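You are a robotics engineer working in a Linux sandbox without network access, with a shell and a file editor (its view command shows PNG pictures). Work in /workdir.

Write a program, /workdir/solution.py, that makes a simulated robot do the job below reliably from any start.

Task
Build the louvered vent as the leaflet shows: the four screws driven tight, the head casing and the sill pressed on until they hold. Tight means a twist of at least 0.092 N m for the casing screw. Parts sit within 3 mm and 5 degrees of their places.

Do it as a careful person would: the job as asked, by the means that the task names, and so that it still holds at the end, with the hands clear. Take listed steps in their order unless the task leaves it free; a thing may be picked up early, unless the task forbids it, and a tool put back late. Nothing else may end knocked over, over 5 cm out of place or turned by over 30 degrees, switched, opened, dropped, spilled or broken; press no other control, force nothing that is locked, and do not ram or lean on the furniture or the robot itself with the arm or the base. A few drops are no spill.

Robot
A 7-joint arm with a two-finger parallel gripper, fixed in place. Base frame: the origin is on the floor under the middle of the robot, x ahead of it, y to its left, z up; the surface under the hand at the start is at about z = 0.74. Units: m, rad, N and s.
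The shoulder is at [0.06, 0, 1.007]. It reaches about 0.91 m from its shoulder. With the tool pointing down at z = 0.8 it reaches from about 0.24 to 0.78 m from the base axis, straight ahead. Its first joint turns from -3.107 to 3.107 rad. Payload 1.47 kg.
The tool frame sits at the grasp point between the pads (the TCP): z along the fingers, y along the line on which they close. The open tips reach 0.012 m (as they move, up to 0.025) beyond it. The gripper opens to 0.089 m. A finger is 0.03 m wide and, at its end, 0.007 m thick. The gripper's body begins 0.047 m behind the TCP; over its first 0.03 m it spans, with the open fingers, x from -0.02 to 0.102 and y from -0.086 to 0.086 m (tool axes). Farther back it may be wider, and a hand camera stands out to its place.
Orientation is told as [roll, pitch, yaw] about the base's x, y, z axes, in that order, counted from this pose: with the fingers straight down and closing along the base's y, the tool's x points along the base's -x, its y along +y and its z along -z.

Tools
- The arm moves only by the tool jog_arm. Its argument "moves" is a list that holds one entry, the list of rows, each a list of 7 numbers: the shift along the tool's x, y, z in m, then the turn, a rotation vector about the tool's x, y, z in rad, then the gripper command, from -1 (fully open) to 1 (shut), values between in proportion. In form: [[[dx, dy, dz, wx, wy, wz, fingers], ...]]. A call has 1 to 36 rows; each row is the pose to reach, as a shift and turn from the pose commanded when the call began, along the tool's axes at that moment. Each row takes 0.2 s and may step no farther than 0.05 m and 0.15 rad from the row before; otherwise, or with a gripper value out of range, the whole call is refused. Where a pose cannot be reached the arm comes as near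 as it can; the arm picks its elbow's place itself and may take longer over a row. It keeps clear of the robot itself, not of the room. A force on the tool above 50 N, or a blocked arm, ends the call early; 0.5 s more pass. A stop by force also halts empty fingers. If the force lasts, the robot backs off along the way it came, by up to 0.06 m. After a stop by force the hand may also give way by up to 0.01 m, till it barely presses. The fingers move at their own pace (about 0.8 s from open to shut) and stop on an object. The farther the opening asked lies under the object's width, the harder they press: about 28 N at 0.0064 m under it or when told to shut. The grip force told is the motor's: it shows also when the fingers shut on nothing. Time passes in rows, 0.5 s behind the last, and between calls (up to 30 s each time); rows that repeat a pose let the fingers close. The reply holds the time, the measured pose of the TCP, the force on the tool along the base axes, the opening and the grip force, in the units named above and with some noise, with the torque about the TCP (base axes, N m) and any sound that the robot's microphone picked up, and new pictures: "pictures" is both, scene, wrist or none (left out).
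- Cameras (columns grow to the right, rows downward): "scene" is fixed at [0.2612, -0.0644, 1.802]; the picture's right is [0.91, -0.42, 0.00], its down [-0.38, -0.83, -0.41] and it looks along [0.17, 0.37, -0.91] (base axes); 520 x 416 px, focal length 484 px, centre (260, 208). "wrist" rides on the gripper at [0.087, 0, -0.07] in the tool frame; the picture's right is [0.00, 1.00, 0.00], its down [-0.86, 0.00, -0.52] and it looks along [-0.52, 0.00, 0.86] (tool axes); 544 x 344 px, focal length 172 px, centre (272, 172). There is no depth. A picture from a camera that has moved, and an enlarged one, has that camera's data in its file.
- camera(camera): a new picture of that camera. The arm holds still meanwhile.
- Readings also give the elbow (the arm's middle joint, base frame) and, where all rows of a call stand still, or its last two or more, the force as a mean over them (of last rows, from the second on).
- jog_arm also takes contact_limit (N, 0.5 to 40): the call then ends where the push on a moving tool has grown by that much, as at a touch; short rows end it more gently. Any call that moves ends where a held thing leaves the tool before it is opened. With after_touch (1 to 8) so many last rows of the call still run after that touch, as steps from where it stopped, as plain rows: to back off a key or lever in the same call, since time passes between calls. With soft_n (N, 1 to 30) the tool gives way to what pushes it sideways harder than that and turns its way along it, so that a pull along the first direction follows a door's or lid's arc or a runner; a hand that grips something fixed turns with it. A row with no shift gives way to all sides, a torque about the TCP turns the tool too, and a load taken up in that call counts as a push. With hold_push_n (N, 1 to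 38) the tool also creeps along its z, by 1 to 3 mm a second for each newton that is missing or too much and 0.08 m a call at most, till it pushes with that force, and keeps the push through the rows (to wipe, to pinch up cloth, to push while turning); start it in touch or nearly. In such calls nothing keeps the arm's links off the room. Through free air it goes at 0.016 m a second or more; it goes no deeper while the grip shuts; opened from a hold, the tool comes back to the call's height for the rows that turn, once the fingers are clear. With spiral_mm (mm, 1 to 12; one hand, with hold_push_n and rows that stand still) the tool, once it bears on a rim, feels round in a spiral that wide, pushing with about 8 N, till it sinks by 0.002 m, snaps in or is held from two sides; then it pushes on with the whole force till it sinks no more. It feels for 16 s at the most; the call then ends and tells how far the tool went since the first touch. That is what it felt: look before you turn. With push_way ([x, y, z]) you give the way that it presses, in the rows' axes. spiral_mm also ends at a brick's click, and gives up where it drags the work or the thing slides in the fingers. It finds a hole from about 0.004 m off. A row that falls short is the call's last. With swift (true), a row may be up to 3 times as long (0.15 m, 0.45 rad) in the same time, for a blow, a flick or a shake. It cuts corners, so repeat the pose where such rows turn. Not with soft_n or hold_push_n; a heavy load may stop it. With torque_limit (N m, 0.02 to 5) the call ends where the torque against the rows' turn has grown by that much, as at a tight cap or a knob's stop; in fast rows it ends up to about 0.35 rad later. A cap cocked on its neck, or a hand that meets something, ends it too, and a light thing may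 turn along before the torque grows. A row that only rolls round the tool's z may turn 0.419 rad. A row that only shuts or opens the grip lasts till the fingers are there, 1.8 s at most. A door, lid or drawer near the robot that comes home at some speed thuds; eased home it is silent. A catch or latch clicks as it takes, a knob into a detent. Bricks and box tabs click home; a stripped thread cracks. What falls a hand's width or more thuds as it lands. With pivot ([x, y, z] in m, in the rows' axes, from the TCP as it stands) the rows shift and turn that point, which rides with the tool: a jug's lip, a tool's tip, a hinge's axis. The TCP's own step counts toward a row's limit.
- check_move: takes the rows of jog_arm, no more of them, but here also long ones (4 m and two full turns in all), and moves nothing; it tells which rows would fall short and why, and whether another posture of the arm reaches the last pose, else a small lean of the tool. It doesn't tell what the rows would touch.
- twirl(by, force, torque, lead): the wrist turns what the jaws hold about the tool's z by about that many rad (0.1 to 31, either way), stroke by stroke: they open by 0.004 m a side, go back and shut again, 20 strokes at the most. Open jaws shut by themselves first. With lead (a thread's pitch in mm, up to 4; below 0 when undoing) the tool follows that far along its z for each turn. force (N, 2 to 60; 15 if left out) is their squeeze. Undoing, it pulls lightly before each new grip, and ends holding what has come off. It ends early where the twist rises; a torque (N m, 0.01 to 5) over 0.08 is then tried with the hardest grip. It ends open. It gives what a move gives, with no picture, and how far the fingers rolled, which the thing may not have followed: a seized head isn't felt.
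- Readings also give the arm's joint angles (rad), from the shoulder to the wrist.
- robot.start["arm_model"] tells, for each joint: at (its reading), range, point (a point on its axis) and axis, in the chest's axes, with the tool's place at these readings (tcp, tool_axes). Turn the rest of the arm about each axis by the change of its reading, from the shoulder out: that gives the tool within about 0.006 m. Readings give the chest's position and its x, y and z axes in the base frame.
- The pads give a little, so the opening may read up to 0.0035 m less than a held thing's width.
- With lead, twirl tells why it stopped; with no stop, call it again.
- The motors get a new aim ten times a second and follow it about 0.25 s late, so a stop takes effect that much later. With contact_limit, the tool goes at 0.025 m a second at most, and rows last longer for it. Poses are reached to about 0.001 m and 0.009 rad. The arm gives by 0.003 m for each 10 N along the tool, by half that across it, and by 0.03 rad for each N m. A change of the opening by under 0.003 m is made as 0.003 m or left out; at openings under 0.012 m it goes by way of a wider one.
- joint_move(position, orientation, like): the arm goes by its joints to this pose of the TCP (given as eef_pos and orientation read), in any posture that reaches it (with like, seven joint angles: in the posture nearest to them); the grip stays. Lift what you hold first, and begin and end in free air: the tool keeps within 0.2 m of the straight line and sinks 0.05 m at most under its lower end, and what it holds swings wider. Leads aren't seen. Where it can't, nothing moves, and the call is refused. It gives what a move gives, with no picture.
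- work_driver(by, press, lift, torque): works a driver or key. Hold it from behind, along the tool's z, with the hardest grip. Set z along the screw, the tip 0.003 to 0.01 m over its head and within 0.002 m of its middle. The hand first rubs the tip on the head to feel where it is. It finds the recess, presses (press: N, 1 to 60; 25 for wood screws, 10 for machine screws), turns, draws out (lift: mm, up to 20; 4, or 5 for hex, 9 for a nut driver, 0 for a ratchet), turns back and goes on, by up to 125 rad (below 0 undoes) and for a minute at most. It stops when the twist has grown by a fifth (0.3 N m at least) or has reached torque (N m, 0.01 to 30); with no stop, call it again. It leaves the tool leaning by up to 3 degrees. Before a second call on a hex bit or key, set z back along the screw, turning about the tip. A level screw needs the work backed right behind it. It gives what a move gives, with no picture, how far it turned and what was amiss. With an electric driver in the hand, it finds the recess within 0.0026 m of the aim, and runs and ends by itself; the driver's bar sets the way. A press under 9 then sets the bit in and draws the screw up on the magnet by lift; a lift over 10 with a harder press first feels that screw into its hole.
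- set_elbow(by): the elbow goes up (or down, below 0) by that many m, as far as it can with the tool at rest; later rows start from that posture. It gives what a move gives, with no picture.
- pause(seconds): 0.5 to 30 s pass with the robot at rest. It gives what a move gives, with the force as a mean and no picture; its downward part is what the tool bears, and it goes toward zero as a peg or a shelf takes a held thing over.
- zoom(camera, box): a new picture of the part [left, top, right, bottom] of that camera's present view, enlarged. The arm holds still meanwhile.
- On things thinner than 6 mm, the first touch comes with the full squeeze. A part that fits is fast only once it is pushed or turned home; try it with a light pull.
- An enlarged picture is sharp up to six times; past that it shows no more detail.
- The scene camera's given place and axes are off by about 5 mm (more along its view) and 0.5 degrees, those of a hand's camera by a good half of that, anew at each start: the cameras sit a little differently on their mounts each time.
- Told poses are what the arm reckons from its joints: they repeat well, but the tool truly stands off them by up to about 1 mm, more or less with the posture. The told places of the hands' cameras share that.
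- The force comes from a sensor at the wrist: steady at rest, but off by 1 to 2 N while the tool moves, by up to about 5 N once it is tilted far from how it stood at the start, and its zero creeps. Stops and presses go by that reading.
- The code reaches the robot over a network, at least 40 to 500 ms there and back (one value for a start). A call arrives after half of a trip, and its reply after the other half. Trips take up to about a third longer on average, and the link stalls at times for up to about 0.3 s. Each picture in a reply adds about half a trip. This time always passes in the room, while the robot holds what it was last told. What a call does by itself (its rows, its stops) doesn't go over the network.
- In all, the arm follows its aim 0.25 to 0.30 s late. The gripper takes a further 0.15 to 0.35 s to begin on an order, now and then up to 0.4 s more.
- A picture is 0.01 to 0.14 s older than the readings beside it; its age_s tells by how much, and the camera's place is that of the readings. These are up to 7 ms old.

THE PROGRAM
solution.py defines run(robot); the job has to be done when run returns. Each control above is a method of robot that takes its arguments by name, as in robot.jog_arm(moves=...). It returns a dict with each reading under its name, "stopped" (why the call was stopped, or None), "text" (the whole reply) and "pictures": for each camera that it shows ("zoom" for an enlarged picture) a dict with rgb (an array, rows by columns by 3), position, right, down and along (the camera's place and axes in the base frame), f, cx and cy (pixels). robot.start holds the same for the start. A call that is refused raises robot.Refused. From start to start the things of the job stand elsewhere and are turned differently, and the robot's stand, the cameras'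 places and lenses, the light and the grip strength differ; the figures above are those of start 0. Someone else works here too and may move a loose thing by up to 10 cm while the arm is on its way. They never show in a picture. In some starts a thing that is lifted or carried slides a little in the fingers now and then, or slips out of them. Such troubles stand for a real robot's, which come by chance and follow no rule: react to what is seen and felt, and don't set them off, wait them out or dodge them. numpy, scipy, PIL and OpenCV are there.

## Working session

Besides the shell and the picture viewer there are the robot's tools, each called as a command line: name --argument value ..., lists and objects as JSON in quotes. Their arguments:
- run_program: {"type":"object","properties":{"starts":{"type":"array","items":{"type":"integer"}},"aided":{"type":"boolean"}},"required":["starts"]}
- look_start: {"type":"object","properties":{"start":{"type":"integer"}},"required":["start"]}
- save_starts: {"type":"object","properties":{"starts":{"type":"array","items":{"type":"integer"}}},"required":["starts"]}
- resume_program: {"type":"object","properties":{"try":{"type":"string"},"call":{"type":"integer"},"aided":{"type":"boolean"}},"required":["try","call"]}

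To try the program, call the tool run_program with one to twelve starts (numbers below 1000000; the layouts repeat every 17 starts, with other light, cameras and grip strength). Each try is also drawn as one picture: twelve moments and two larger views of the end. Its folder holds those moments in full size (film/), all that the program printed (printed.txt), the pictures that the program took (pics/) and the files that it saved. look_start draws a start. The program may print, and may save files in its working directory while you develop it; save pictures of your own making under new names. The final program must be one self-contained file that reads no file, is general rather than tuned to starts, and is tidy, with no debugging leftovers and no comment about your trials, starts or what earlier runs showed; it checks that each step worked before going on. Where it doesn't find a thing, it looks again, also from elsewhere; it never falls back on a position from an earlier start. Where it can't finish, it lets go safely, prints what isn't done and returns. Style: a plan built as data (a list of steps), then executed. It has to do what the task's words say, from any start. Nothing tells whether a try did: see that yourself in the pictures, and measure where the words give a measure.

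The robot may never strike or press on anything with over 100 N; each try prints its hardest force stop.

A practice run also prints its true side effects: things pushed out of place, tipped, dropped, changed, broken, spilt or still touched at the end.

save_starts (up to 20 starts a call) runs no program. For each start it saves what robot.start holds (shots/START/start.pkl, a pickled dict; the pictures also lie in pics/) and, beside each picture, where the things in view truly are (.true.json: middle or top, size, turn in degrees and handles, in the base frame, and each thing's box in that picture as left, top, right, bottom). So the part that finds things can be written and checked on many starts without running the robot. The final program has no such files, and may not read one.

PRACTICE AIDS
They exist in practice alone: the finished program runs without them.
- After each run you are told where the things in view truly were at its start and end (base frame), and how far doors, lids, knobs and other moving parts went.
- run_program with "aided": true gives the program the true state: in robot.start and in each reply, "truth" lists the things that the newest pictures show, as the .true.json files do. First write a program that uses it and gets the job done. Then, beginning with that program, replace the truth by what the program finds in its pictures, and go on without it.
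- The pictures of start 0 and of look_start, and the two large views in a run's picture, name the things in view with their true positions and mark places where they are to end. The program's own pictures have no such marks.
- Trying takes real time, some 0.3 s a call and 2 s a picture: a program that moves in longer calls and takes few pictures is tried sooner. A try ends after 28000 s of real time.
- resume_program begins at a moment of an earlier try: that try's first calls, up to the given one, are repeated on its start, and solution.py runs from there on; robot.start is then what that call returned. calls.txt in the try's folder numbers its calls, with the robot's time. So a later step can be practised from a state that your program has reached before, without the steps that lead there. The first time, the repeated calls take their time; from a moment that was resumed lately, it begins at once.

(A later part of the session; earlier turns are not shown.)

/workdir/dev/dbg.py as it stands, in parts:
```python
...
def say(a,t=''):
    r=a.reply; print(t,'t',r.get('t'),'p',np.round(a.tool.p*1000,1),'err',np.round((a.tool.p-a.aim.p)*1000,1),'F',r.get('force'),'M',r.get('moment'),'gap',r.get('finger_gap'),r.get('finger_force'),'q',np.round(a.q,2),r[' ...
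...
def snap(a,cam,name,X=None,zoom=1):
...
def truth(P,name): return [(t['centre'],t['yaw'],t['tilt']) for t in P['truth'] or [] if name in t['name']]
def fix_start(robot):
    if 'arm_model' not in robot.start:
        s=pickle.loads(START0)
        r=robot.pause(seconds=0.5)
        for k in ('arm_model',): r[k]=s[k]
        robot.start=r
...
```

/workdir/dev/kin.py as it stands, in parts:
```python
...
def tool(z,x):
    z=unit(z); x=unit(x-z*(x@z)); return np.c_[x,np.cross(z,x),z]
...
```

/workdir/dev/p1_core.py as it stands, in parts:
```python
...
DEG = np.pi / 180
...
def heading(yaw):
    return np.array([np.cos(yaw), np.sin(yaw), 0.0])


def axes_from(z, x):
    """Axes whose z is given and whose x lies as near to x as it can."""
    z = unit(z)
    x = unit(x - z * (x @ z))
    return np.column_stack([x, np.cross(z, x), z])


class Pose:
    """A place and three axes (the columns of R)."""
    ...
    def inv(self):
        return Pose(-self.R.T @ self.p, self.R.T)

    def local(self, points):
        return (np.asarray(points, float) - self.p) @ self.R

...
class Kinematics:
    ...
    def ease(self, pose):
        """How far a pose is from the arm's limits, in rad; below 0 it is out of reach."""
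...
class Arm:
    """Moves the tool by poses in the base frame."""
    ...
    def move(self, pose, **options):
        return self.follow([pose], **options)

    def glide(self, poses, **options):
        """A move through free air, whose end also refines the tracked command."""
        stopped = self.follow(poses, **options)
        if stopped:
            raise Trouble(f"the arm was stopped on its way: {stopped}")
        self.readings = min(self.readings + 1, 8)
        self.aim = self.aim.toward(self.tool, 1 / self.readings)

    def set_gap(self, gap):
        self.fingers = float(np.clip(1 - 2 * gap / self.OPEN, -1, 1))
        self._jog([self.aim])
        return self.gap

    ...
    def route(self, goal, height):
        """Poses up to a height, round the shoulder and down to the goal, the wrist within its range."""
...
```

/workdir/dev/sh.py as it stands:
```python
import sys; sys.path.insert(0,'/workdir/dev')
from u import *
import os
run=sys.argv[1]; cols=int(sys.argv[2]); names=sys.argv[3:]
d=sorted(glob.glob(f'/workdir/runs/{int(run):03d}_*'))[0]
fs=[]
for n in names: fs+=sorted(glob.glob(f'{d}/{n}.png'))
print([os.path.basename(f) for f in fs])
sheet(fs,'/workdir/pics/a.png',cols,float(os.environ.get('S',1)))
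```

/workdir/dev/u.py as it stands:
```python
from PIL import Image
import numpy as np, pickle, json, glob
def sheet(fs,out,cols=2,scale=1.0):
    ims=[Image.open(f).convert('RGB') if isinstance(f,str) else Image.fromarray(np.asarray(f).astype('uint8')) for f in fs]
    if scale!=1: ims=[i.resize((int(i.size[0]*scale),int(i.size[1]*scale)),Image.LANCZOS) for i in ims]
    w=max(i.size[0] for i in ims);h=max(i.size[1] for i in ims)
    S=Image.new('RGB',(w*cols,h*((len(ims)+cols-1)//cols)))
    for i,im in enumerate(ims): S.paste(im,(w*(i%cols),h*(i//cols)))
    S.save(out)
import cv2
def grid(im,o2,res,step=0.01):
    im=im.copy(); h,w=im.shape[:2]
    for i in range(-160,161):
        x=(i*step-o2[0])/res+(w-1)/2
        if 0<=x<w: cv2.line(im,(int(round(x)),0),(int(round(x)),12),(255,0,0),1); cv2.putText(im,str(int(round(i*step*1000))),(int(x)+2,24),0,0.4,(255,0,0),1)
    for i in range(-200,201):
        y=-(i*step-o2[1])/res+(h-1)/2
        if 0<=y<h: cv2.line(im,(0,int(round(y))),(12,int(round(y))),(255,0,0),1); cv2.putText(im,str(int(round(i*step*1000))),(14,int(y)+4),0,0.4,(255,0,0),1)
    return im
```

View /workdir/pics/a.png

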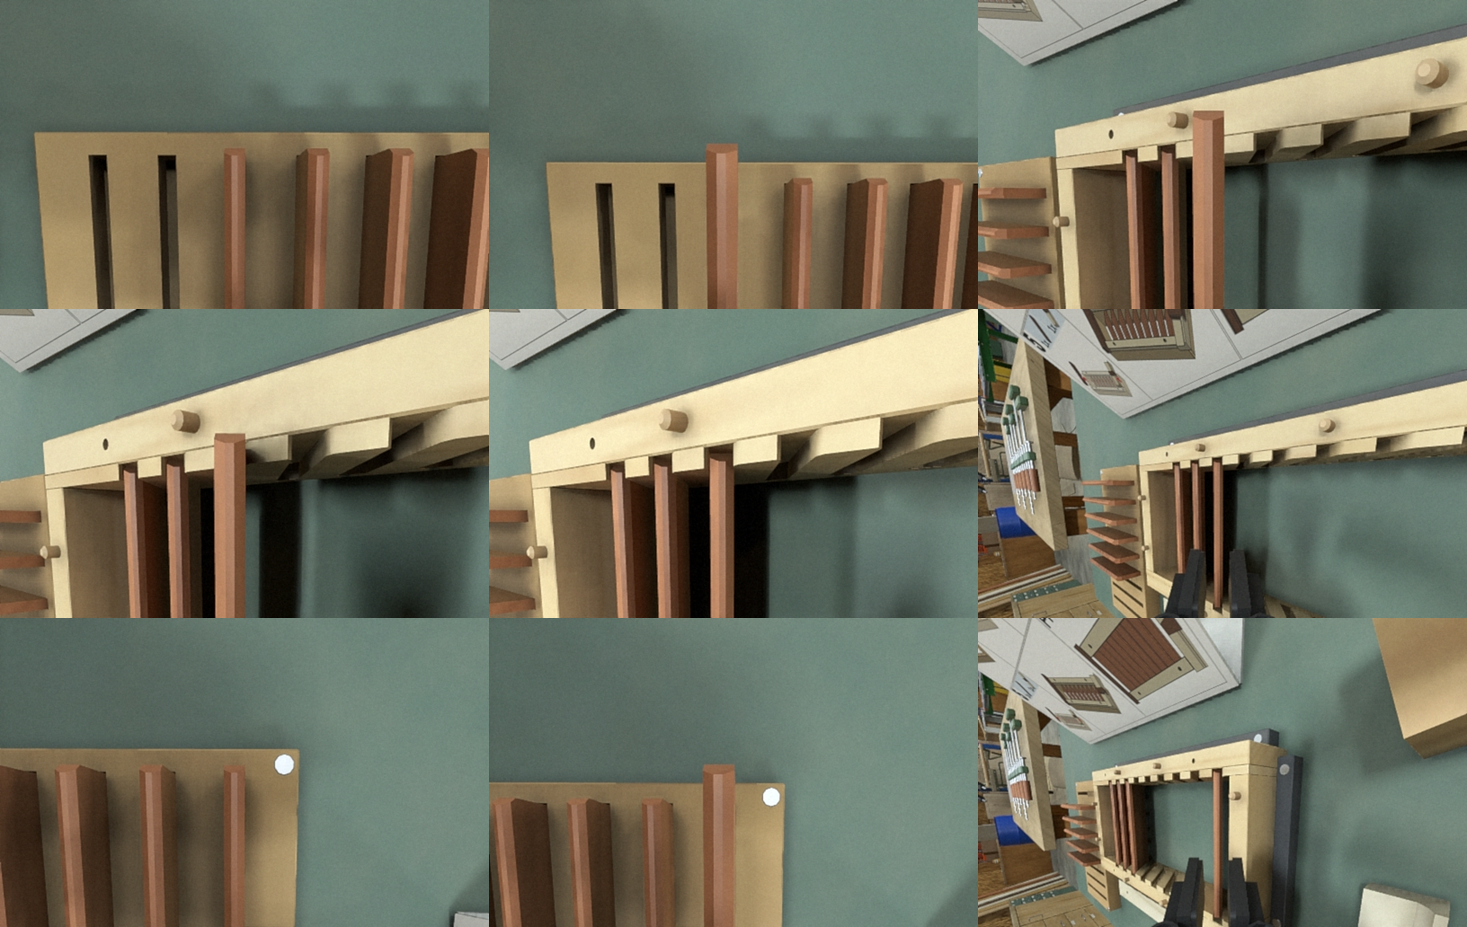

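```bash
cd /workdir; cat > dev/e13.py <<'E'
U=np.array([1,-1,0])/2**.5; V=np.array([1,1,0])/2**.5
F=Pose(np.array([0.4635,0.4635,0.7889])+U*(-0.00012)+V*(-0.0007),np.c_[U,V,Z]); ZT=0.7388
def run(robot):
    fix_start(robot); a=Arm(robot)
    for name,c,yaw,w,u in [('h',(0.563,0.205),-46,0.041,0.1445+0.0195)]:
        L=heading((yaw+90)*DEG); c=np.array([*c,ZT])-0.0007*V
        T=Pose(c+Z*(0.023+0.003),axes_from(-Z,L))
        a.set_gap(w+0.02)
        a.glide(a.route(T+0.10*Z-0.05*L,0.95)); say(a,'pre')
        P=snap(a,'wrist',f'{name}a',c+0.016*Z,1.5)
        P=snap(a,'wrist',f'{name}b',c+0.016*Z+0.098*L,4)
        P=snap(a,'wrist',f'{name}c',c+0.03*Z,4)
        a.move(T+0.05*Z)
        a.move(T,contact_limit=4); say(a,'down')
        a.set_gap(0); say(a,'grip')
        a.move(T+0.09*Z); say(a,'lift')
        P=snap(a,'wrist',f'{name}d',c+0.106*Z+0.08*L,2)
        # show the underside to the scene camera
        S=Pose(F@np.array([u,0,0.026]),axes_from(-Z,V))
        a.glide(a.route(S+0.03*Z,0.92)); say(a,'over')
        a.move(S+0.012*Z)
        P=snap(a,'wrist',f'{name}e',F@np.array([0.156,0.08,0.02]),2)
        a.move(S-0.002*Z,contact_limit=4); say(a,'touch'); print((a.tool.p-S.p)*1000)
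        for i in range(12):
            a.move(a.aim-0.001*Z); print(np.round(F.R.T@(a.tool.p-S.p)*1000,1),a.force,a.reply['moment'],'click' in a.reply['text'])
            if a.force[2]>32: break
        P=snap(a,'wrist',f'{name}f',F@np.array([0.156,0.08,0.02]),2); print(truth(P,'head'))
E
cat dev/p1_core.py dev/dbg.py dev/e13.py > solution.py
```

```text
(no output)
```

run_program --starts '[0]' --aided true

```text
start 0: the program ran to its end; ended at 40 s after 33 calls; force stops 0; side effects: vent head is still touched; picture: runs/019_start0/film.png
truly, at the start (base frame, m): louver slat middle [0.126, 0.55, 0.774], turned 45.0 degrees; louver slat middle [0.146, 0.57, 0.774], turned 45.0 degrees; louver slat middle [0.166, 0.59, 0.774], turned 45.0 degrees; louver slat middle [0.185, 0.609, 0.774], turned 45.0 degrees; louver slat middle [0.205, 0.629, 0.774], turned 45.0 degrees; louver slat middle [0.225, 0.649, 0.774], turned 45.0 degrees; louver slat middle [0.245, 0.669, 0.774], turned 45.0 degrees; louver slat middle [0.265, 0.689, 0.774], turned 45.0 degrees; louver slat middle [0.284, 0.708, 0.774], turned 45.0 degrees; side casing middle [0.297, 0.303, 0.746], turned -45.0 degrees; side casing middle [0.331, 0.399, 0.746], turned 135.0 degrees; head casing middle [0.563, 0.205, 0.755], turned -46.0 degrees; dark sill middle [0.608, 0.11, 0.753], turned 138.0 degrees; casing screw middle [0.435, 0.152, 0.743], turned -135.0 degrees; casing screw middle [0.523, 0.233, 0.743], turned 155.0 degrees; casing screw middle [0.654, -0.005, 0.743], turned -93.0 degrees
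truly, at the end (base frame, m): louver slat middle [0.126, 0.55, 0.774], turned 45.0 degrees; louver slat middle [0.146, 0.57, 0.774], turned 45.0 degrees; louver slat middle [0.166, 0.59, 0.774], turned 45.0 degrees; louver slat middle [0.185, 0.609, 0.774], turned 45.0 degrees; louver slat middle [0.205, 0.629, 0.774], turned 45.0 degrees; louver slat middle [0.225, 0.649, 0.774], turned 45.0 degrees; louver slat middle [0.245, 0.669, 0.774], turned 45.0 degrees; louver slat middle [0.265, 0.689, 0.774], turned 45.0 degrees; louver slat middle [0.284, 0.708, 0.774], turned 45.0 degrees; side casing middle [0.297, 0.303, 0.746], turned -45.0 degrees; side casing middle [0.331, 0.399, 0.746], turned 135.0 degrees; head casing middle [0.58, 0.347, 0.806], turned -45.0 degrees; dark sill middle [0.608, 0.11, 0.753], turned 138.0 degrees; casing screw middle [0.435, 0.152, 0.743], turned -135.0 degrees; casing screw middle [0.523, 0.233, 0.743], turned 155.0 degrees; casing screw middle [0.654, -0.005, 0.743], turned -93.0 degrees
pre t 8.2 p [526.5 169.6 864.9] err [-0.  -0.1  0. ] F [0.0, -0.5, 0.8] M [0.07, -0.02, 0.0] gap 0.0608 0.1 q [ 0.85  0.25 -0.52  2.08  0.17  0.85 -0.54]  
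down t 15.4 p [562.1 204.8 764.1] err [-0.4  0.3 -0.7] F [-0.2, 0.0, 0.6] M [0.0, -0.04, 0.01] gap 0.0608 0.0 q [ 0.76  0.58 -0.39  1.93  0.33  0.7  -0.6 ]  
grip t 17.6 p [562.4 204.8 764.5] err [-0.1  0.3 -0.3] F [0.0, -0.1, 0.5] M [0.04, -0.02, 0.0] gap 0.0412 27.9 q [ 0.76  0.57 -0.39  1.93  0.33  0.7  -0.6 ]  
lift t 18.9 p [561.9 204.5 854.1] err [-0.6 -0.  -0.7] F [0.2, -0.1, -0.5] M [0.0, 0.04, 0.0] gap 0.0412 28.5 q [ 0.79  0.4  -0.45  1.9   0.22  0.89 -0.53]  
over t 22.4 p [579.2 348.1 845.6] err [0.2 0.7 0.5] F [0.4, -0.4, -0.1] M [0.08, 0.04, 0.0] gap 0.0412 28.0 q [ 0.89  0.68 -0.39  1.49  0.28  1.02 -0.36]  
touch t 26.2 p [579.  346.6 820.2] err [ 0.1 -0.5  0. ] F [0.0, -0.8, -0.6] M [0.04, -0.03, 0.0] gap 0.0412 28.0 q [ 0.87  0.72 -0.37  1.5   0.29  0.99 -0.36] stopped in row 1: the force on the tool changed by as much as was asked; the commanded pose now lies on the row's line, as far along as the tool got 
[ 0.11431545 -0.52436595  5.3       ]
[ 0.2 -0.2  5.7] [ 1.8 -1.7 -0.7] [-0.02, -0.05, -0.05] False
[ 0.2 -0.4  5.4] [ 1.8 -1.9  0.3] [0.02, -0.09, -0.04] False
[ 0.5 -0.9  3. ] [ 1.7 -2.4  0. ] [0.03, -0.08, -0.04] False
[ 0.2 -0.4  2.1] [ 1.3 -3.2  1. ] [0.02, -0.07, -0.02] False
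[ 0.2 -0.5  1.3] [ 1.8 -2.5  0.3] [0.08, -0.1, -0.03] False
[ 0.2 -0.4  0.9] [ 1.8 -2.4  1.4] [0.06, -0.05, -0.03] False
[ 0.2 -0.4  0.9] [ 1.5 -2.6  1.9] [0.08, -0.05, -0.03] False
[ 0.2 -0.4  0.9] [ 0.8 -3.   3.4] [0.08, 0.0, -0.03] False
[ 0.3 -0.3  0.8] [-0.2 -3.6  5. ] [0.07, 0.02, -0.02] False
[ 0.3 -0.3  0.8] [-0.8 -4.1  6.5] [0.08, 0.04, -0.02] False
[ 0.3 -0.   0.8] [-0.8 -4.1  7.7] [0.08, 0.05, 0.04] False
[0.7 0.2 0.7] [-1.6 -4.5  9.4] [0.05, 0.1, 0.04] False
[([0.58, 0.347, 0.806], -45.0, 0)]
```

```bash
cd /workdir; S=0.9 python3 dev/sh.py 19 3 'h?'
```

```text
['ha.png', 'hb.png', 'hc.png', 'hd.png', 'he.png', 'hf.png']
```

View /workdir/pics/a.png

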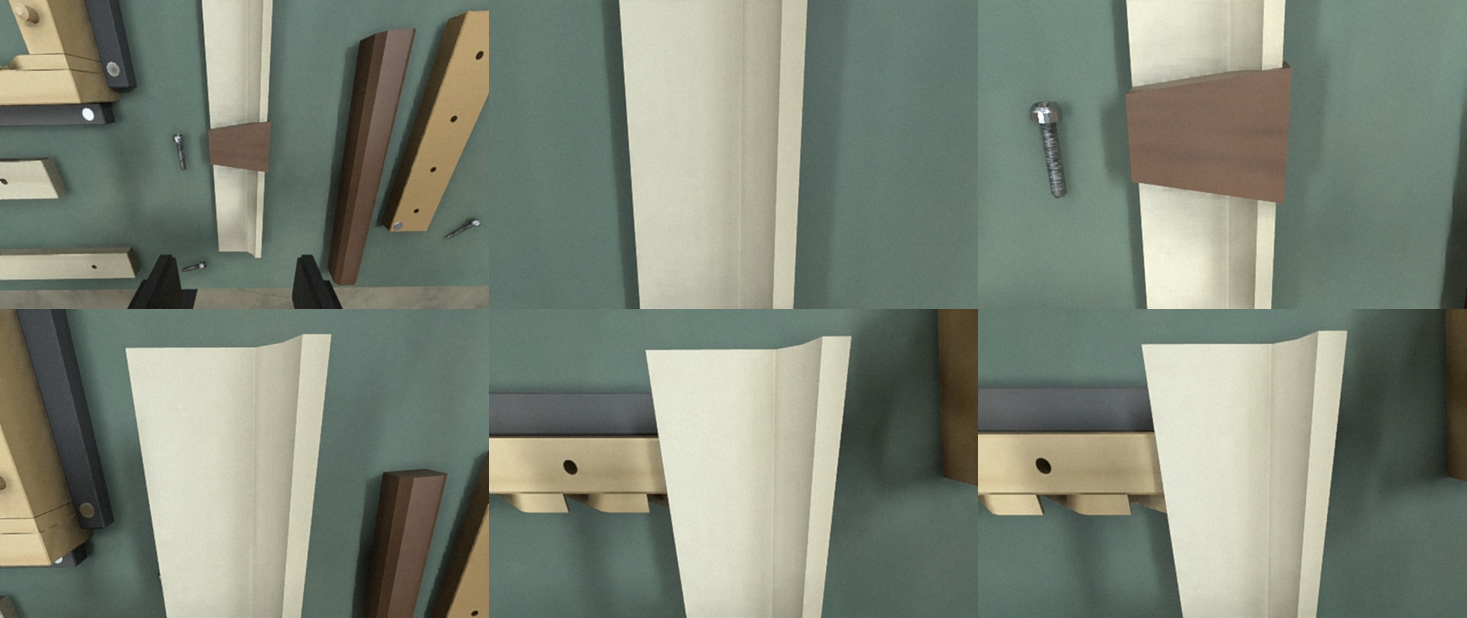

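```bash
cd /workdir; tail -4 runs/019_start0/calls.txt | cut -c1-150; cat > dev/e14.py <<'E'
U=np.array([1,-1,0])/2**.5; V=np.array([1,1,0])/2**.5
F=Pose(np.array([0.4635,0.4635,0.7889])+U*(-0.00012)+V*(-0.0007),np.c_[U,V,Z]); ZT=0.7388
def run(robot):
    fix_start(robot); a=Arm(robot); a.fingers=1.0
    S=Pose(F@np.array([0.164,0,0.026]),axes_from(-Z,V))
    s=lambda t:print(t,np.round(F.R.T@(a.tool.p-S.p)*1000,1),a.force,a.reply['moment'],[l for l in a.reply['text'].split('\n') if 'heard' in l],a.reply['stopped'])
    for i in range(14):
        a.move(a.aim-0.001*Z); s('dn')
        if a.force[2]>36: break
    P=snap(a,'wrist',f'f',F@np.array([0.156,0.08,0.02]),2); print(truth(P,'head'))
    for i in range(12):
        a.move(a.aim+0.002*Z); s('up')
        if a.force[2]<-3: break
    P=snap(a,'wrist',f'g',F@np.array([0.156,0.08,0.02]),2); print(truth(P,'head'),truth(P,'frame'))
E
cat dev/p1_core.py dev/dbg.py dev/e14.py > solution.py
```

```text
30 37.8 s jog_arm
31 38.9 s jog_arm
32 39.2 s camera
33 39.7 s zoom
```

resume_program --try "runs/019_start0" --call 31 --aided true

```text
start 0: the program ran to its end; ended at 65 s after 27 calls; force stops 0; side effects: vent head is still touched; picture: runs/020_start0/film.png
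truly, at the start (base frame, m): louver slat middle [0.126, 0.55, 0.774], turned 45.0 degrees; louver slat middle [0.146, 0.57, 0.774], turned 45.0 degrees; louver slat middle [0.166, 0.59, 0.774], turned 45.0 degrees; louver slat middle [0.185, 0.609, 0.774], turned 45.0 degrees; louver slat middle [0.205, 0.629, 0.774], turned 45.0 degrees; louver slat middle [0.225, 0.649, 0.774], turned 45.0 degrees; louver slat middle [0.245, 0.669, 0.774], turned 45.0 degrees; louver slat middle [0.265, 0.689, 0.774], turned 45.0 degrees; louver slat middle [0.284, 0.708, 0.774], turned 45.0 degrees; side casing middle [0.297, 0.303, 0.746], turned -45.0 degrees; side casing middle [0.331, 0.399, 0.746], turned 135.0 degrees; head casing middle [0.563, 0.205, 0.755], turned -46.0 degrees; dark sill middle [0.608, 0.11, 0.753], turned 138.0 degrees; casing screw middle [0.435, 0.152, 0.743], turned -135.0 degrees; casing screw middle [0.523, 0.233, 0.743], turned 155.0 degrees; casing screw middle [0.654, -0.005, 0.743], turned -93.0 degrees
truly, at the end (base frame, m): louver slat middle [0.126, 0.55, 0.774], turned 45.0 degrees; louver slat middle [0.146, 0.57, 0.774], turned 45.0 degrees; louver slat middle [0.166, 0.59, 0.774], turned 45.0 degrees; louver slat middle [0.185, 0.609, 0.774], turned 45.0 degrees; louver slat middle [0.205, 0.629, 0.774], turned 45.0 degrees; louver slat middle [0.225, 0.649, 0.774], turned 45.0 degrees; louver slat middle [0.245, 0.669, 0.774], turned 45.0 degrees; louver slat middle [0.265, 0.689, 0.774], turned 45.0 degrees; louver slat middle [0.284, 0.708, 0.774], turned 45.0 degrees; side casing middle [0.297, 0.303, 0.746], turned -45.0 degrees; side casing middle [0.331, 0.399, 0.746], turned 135.0 degrees; head casing middle [0.579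, 0.346, 0.807], turned -45.0 degrees; dark sill middle [0.608, 0.11, 0.753], turned 138.0 degrees; casing screw middle [0.435, 0.152, 0.743], turned -135.0 degrees; casing screw middle [0.523, 0.233, 0.743], turned 155.0 degrees; casing screw middle [0.654, -0.005, 0.743], turned -93.0 degrees
dn [0.5 0.3 0.7] [-3.1 -5.5 11.3] [0.06, 0.12, 0.04] [] None
dn [0.5 0.3 0.7] [-3.8 -6.  13. ] [0.03, 0.19, 0.06] [] None
dn [0.5 0.3 0.7] [-4.6 -6.4 14.4] [0.02, 0.2, 0.06] [] None
dn [0.5 0.3 0.7] [-5.3 -6.9 16. ] [0.0, 0.23, 0.06] [] None
dn [0.5 0.3 0.7] [-6.2 -7.4 17.7] [0.01, 0.24, 0.07] [] None
dn [0.5 0.3 0.6] [-6.9 -7.9 19.1] [0.0, 0.28, 0.05] [] None
dn [0.5 0.3 0.6] [-7.7 -8.6 20.7] [0.02, 0.3, 0.07] [] None
dn [0.5 0.5 0.3] [-8.3 -8.9 21.7] [0.05, 0.29, 0.08] [] None
dn [ 0.7  0.7 -0.4] [-8.3 -8.7 22.2] [0.07, 0.25, 0.07] [] None
dn [ 0.8  0.9 -0.7] [-7.9 -7.9 22.5] [0.07, 0.23, 0.07] [] None
dn [ 0.6  1.4 -1.6] [-7.6 -7.7 23.1] [0.07, 0.22, 0.06] [] None
dn [ 0.7  1.5 -1.7] [-7.4 -7.6 22.9] [0.07, 0.24, 0.06] [] None
dn [ 0.4  1.8 -2.8] [-5.4 -7.2 22.7] [0.11, 0.22, 0.08] [] None
dn [ 0.6  2.  -4.7] [-4.5 -6.9 21.3] [0.28, 0.19, 0.08] ['heard: snap'] None
[([0.58, 0.347, 0.805], -45.0, 0)]
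up [ 0.7  2.  -4.7] [-4.  -6.6 18.8] [0.24, 0.13, 0.06] [] None
up [ 0.7  2.  -4.7] [-1.9 -5.5 15.5] [0.29, 0.11, 0.08] [] None
up [ 0.7  2.  -4.7] [-0.3 -4.5 12.4] [0.3, 0.06, 0.07] [] None
up [ 0.7  1.9 -4.7] [ 1.4 -3.6  9.3] [0.34, 0.03, 0.06] [] None
up [ 0.6  2.  -4.7] [ 3.1 -2.5  6.1] [0.35, -0.03, 0.07] [] None
up [ 0.5  1.3 -4.7] [ 3.  -2.8  3.8] [0.48, -0.11, 0.07] [] None
up [ 0.6  1.3 -4.7] [ 3.5 -2.1  1. ] [0.39, -0.11, 0.03] [] None
up [ 0.7  0.6 -4.5] [ 3.8 -2.2 -1.6] [0.44, -0.12, -0.04] [] None
up [ 0.7  0.7 -3.2] [ 5.9  0.3 -3.5] [0.3, -0.15, -0.1] [] None
[([0.579, 0.346, 0.807], -45.0, 0)] []
```

```bash
cd /workdir; cat > dev/e14.py <<'E'
U=np.array([1,-1,0])/2**.5; V=np.array([1,1,0])/2**.5
F=Pose(np.array([0.4635,0.4635,0.7889])+U*(-0.00012)+V*(-0.0007),np.c_[U,V,Z]); ZT=0.7388
def run(robot):
    fix_start(robot); a=Arm(robot); a.fingers=1.0
    s=lambda t:print(t,np.round(F.local(a.tool.p)*1000,1),a.force,a.reply['moment'],[l for l in a.reply['text'].split('\n') if 'heard' in l],a.reply['stopped'])
    def press(u,h,name):
        S=Pose(F@np.array([u,0,h+0.025]),axes_from(-Z,V))
        a.move(S+0.012*Z); a.set_gap(0)
        a.move(S-0.003*Z,contact_limit=4); s('touch')
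        for f in (10,14,18,22,26,30,34):
            a.move(a.aim,hold=4,hold_push_n=f); s(f)
            if 'heard' in a.reply['text']: break
        a.move(S+0.02*Z); s('up')
        P=snap(a,'wrist',name,F@np.array([u,0.08,0.02]),2); print(truth(P,name),truth(P,'frame'))
    a.set_gap(0.055); s('open')
    a.move(a.aim+0.04*Z)
    press(0.156,0.030,'head')
    name,c,yaw,w,u=('s',(0.608,0.11),-42,0.023,-0.156)
    L=heading((yaw+90)*DEG); c=np.array([*c,ZT])-0.0007*V
    T=Pose(c+Z*(0.024+0.010),axes_from(-Z,L))
    a.set_gap(w+0.008)
    a.glide(a.route(T+0.05*Z,0.92)); 
    P=snap(a,'wrist',f'{name}a',c+0.016*Z,1.5)
    a.move(T,contact_limit=4); s('down')
    a.set_gap(0); s('grip'); print(a.gap)
    a.move(T+0.09*Z)
    P=snap(a,'wrist',f'{name}d',c+0.106*Z+0.08*L,2)
    S=Pose(F@np.array([u,0,0.034]),axes_from(-Z,V))
    a.glide(a.route(S+0.03*Z,0.92)); a.move(S+0.012*Z)
    a.move(S-0.004*Z,contact_limit=6); s('touch')
    a.move(S-0.004*Z,contact_limit=6); s('touch')
    a.set_gap(0.035); a.move(a.aim+0.03*Z)
    press(u,0.027,'sill')
E
cat dev/p1_core.py dev/dbg.py dev/e14.py > solution.py
```

```text
(no output)
```

resume_program --try "runs/019_start0" --call 27 --aided true

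```text
start 0: the program ran to its end; ended at 91 s after 37 calls; force stops 0; side effects: none; picture: runs/021_start0/film.png
truly, at the start (base frame, m): louver slat middle [0.126, 0.55, 0.774], turned 45.0 degrees; louver slat middle [0.146, 0.57, 0.774], turned 45.0 degrees; louver slat middle [0.166, 0.59, 0.774], turned 45.0 degrees; louver slat middle [0.185, 0.609, 0.774], turned 45.0 degrees; louver slat middle [0.205, 0.629, 0.774], turned 45.0 degrees; louver slat middle [0.225, 0.649, 0.774], turned 45.0 degrees; louver slat middle [0.245, 0.669, 0.774], turned 45.0 degrees; louver slat middle [0.265, 0.689, 0.774], turned 45.0 degrees; louver slat middle [0.284, 0.708, 0.774], turned 45.0 degrees; side casing middle [0.297, 0.303, 0.746], turned -45.0 degrees; side casing middle [0.331, 0.399, 0.746], turned 135.0 degrees; head casing middle [0.563, 0.205, 0.755], turned -46.0 degrees; dark sill middle [0.608, 0.11, 0.753], turned 138.0 degrees; casing screw middle [0.435, 0.152, 0.743], turned -135.0 degrees; casing screw middle [0.523, 0.233, 0.743], turned 155.0 degrees; casing screw middle [0.654, -0.005, 0.743], turned -93.0 degrees
truly, at the end (base frame, m): louver slat middle [0.126, 0.55, 0.774], turned 45.0 degrees; louver slat middle [0.146, 0.57, 0.774], turned 45.0 degrees; louver slat middle [0.166, 0.59, 0.774], turned 45.0 degrees; louver slat middle [0.185, 0.609, 0.774], turned 45.0 degrees; louver slat middle [0.205, 0.629, 0.774], turned 45.0 degrees; louver slat middle [0.225, 0.649, 0.774], turned 45.0 degrees; louver slat middle [0.245, 0.669, 0.774], turned 45.0 degrees; louver slat middle [0.265, 0.689, 0.774], turned 45.0 degrees; louver slat middle [0.284, 0.708, 0.774], turned 45.0 degrees; side casing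 middle [0.297, 0.303, 0.746], turned -45.0 degrees; side casing middle [0.331, 0.399, 0.746], turned 135.0 degrees; head casing middle [0.58, 0.347, 0.805], turned -45.0 degrees; dark sill middle [0.353, 0.574, 0.804], turned 135.0 degrees; casing screw middle [0.435, 0.152, 0.743], turned -135.0 degrees; casing screw middle [0.523, 0.233, 0.743], turned 155.0 degrees; casing screw middle [0.654, -0.005, 0.743], turned -93.0 degrees
open [164.4  -0.2  26.9] [-0.1 -0.2  0.3] [0.03, -0.02, 0.0] [] None
touch [155.6   0.9  56.3] [ 0.  -0.2  1. ] [0.04, -0.01, 0.0] [] stopped in row 1: the force on the tool changed by as much as was asked; the commanded pose now lies on the row's line, as far along as the tool got
10 [155.8   1.1  56.1] [-2.8 -2.4 10.1] [-0.01, 0.13, 0.0] [] None
14 [155.8   1.1  56. ] [-3.5 -3.1 14.2] [-0.05, 0.18, 0.0] [] None
18 [155.9   1.2  55.9] [-5.5 -4.3 18.5] [-0.07, 0.21, 0.01] [] None
22 [156.    1.3  54.9] [-7.8 -5.2 22.5] [-0.16, 0.3, -0.01] ['heard: snap'] None
up [155.6  -1.4  59.9] [ 0.3 -0.2  0.1] [0.02, 0.03, 0.0] [] None
[([0.58, 0.347, 0.805], -45.0, 0)] []
down [ 351.6 -147.9  -15.5] [ 0.1 -0.3  0.3] [0.05, 0.01, 0.0] [] None
grip [ 351.6 -147.9  -15.9] [-0.7 -0.2  2.3] [-0.09, 0.19, -0.02] [] None
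0.0228
touch [-156.2   -0.    35.2] [-0.1 -0.7  0.9] [0.05, 0.0, 0.0] [] stopped in row 1: the force on the tool changed by as much as was asked; the commanded pose now lies on the row's line, as far along as the tool got
touch [-1.561e+02 -1.000e-01  3.510e+01] [ 0.  -0.4  1. ] [0.03, 0.01, 0.0] [] stopped in row 1: the force on the tool changed by as much as was asked; the commanded pose now lies on the row's line, as far along as the tool got
touch [-156.2    0.9   53.1] [ 0.4 -0.4  1.7] [0.04, 0.04, 0.0] [] stopped in row 1: the force on the tool changed by as much as was asked; the commanded pose now lies on the row's line, as far along as the tool got
10 [-156.2    0.8   53. ] [-0.9 -2.4 10.5] [-0.08, 0.13, 0.0] [] None
14 [-156.2    0.9   52.9] [-2.1 -4.5 14.6] [-0.17, 0.17, -0.01] [] None
18 [-156.4    0.9   52.8] [-3.4 -6.8 19. ] [-0.25, 0.23, -0.02] [] None
22 [-155.8    0.9   52. ] [-4.6 -8.8 21.8] [-0.24, 0.21, -0.02] ['heard: snap'] None
up [-156.8   -0.5   56.7] [ 0.1 -0.1  0.4] [0.02, 0.0, 0.0] [] None
[([0.353, 0.574, 0.804], 135.0, 0)] []
```

```bash
cd /workdir; cat > dev/e15.py <<'E'
def run(robot):
    a=Arm(robot); st=robot.start
    cam=lambda P:Pose(P['position'],np.column_stack([P['right'],P['down'],P['along']]))
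    mount=a.tool.inv()@cam(st['pictures']['wrist'])
    sh=a.model.shoulder
    def go(p,yaw,h):
        C=Pose((p[0],p[1],0.74+h),np.column_stack([np.cross(-heading(yaw),-Z),-heading(yaw),-Z]))
        T=C@mount.inv(); print('ease',round(a.model.ease(T),2),end=' ')
        a.glide(a.route(T,1.07))
    az=lambda p:np.arctan2(p[1]-sh[1],p[0]-sh[0])
    S=st['pictures']['scene']; c=S['position']+np.array(S['along'])*(0.74-S['position'][2])/S['along'][2]
    y=az(c); go(sh+0.42*heading(y),y,0.45)
    T={}
    def sn(name,X=None,z=1):
        P=snap(a,'wrist',name,X,z)
        for t in P['truth'] or []: T[(t['name'],tuple(t['centre']))]=t
    sn('o0'); sn('o1',sh*[1,1,0]+0.55*heading(y)+0.74*Z,1.8)
    sl=[t for t in T.values() if 'slat' in t['name']]
    yy=np.radians(sl[0]['yaw']); V=heading(yy)
    if V@sl[0]['centre']<0: V=-V
    U=np.cross(V,Z); c=np.array([x['centre'] for x in sl])
    F=Pose((np.mean(c@U)+0.3)*U+((c@V).min()+0.177)*V+0.74*Z,np.c_[U,V,Z])
    W=lambda u,v,z=0:F@np.array([u,v,z])
    sn('o2',W(0,0,0.05),2.8); sn('o3',W(-0.3,-0.065,0.05),3); sn('o4',W(0,-0.19),2.6)
    p=W(0.33,-0.16); go(p,az(p),0.45); sn('r0')
    for i,(u,v) in enumerate([(0.23,-0.18),(0.47,-0.18),(0.23,0.03),(0.47,0.03)]): sn(f'r{i+1}',W(u,v),3)
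    scr=[t for t in T.values() if 'casing screw' in t['name']]
    for i,t in enumerate(scr): sn(f'rs{i}',t['centre'],6)
    d=[t for t in T.values() if 'electric' in t['name']]
    if d:
        c=np.array(d[0]['centre']); sn('d0',c,2.5)
        p=c-0.2*heading(az(c)); go(p,az(p),0.45); sn('d1',c,2.2)
    pickle.dump((T,F.p,F.R,st['arm_model']),open('T.pkl','wb'))
E
cat dev/p1_core.py dev/dbg.py dev/e15.py > solution.py
```

```text
(no output)
```

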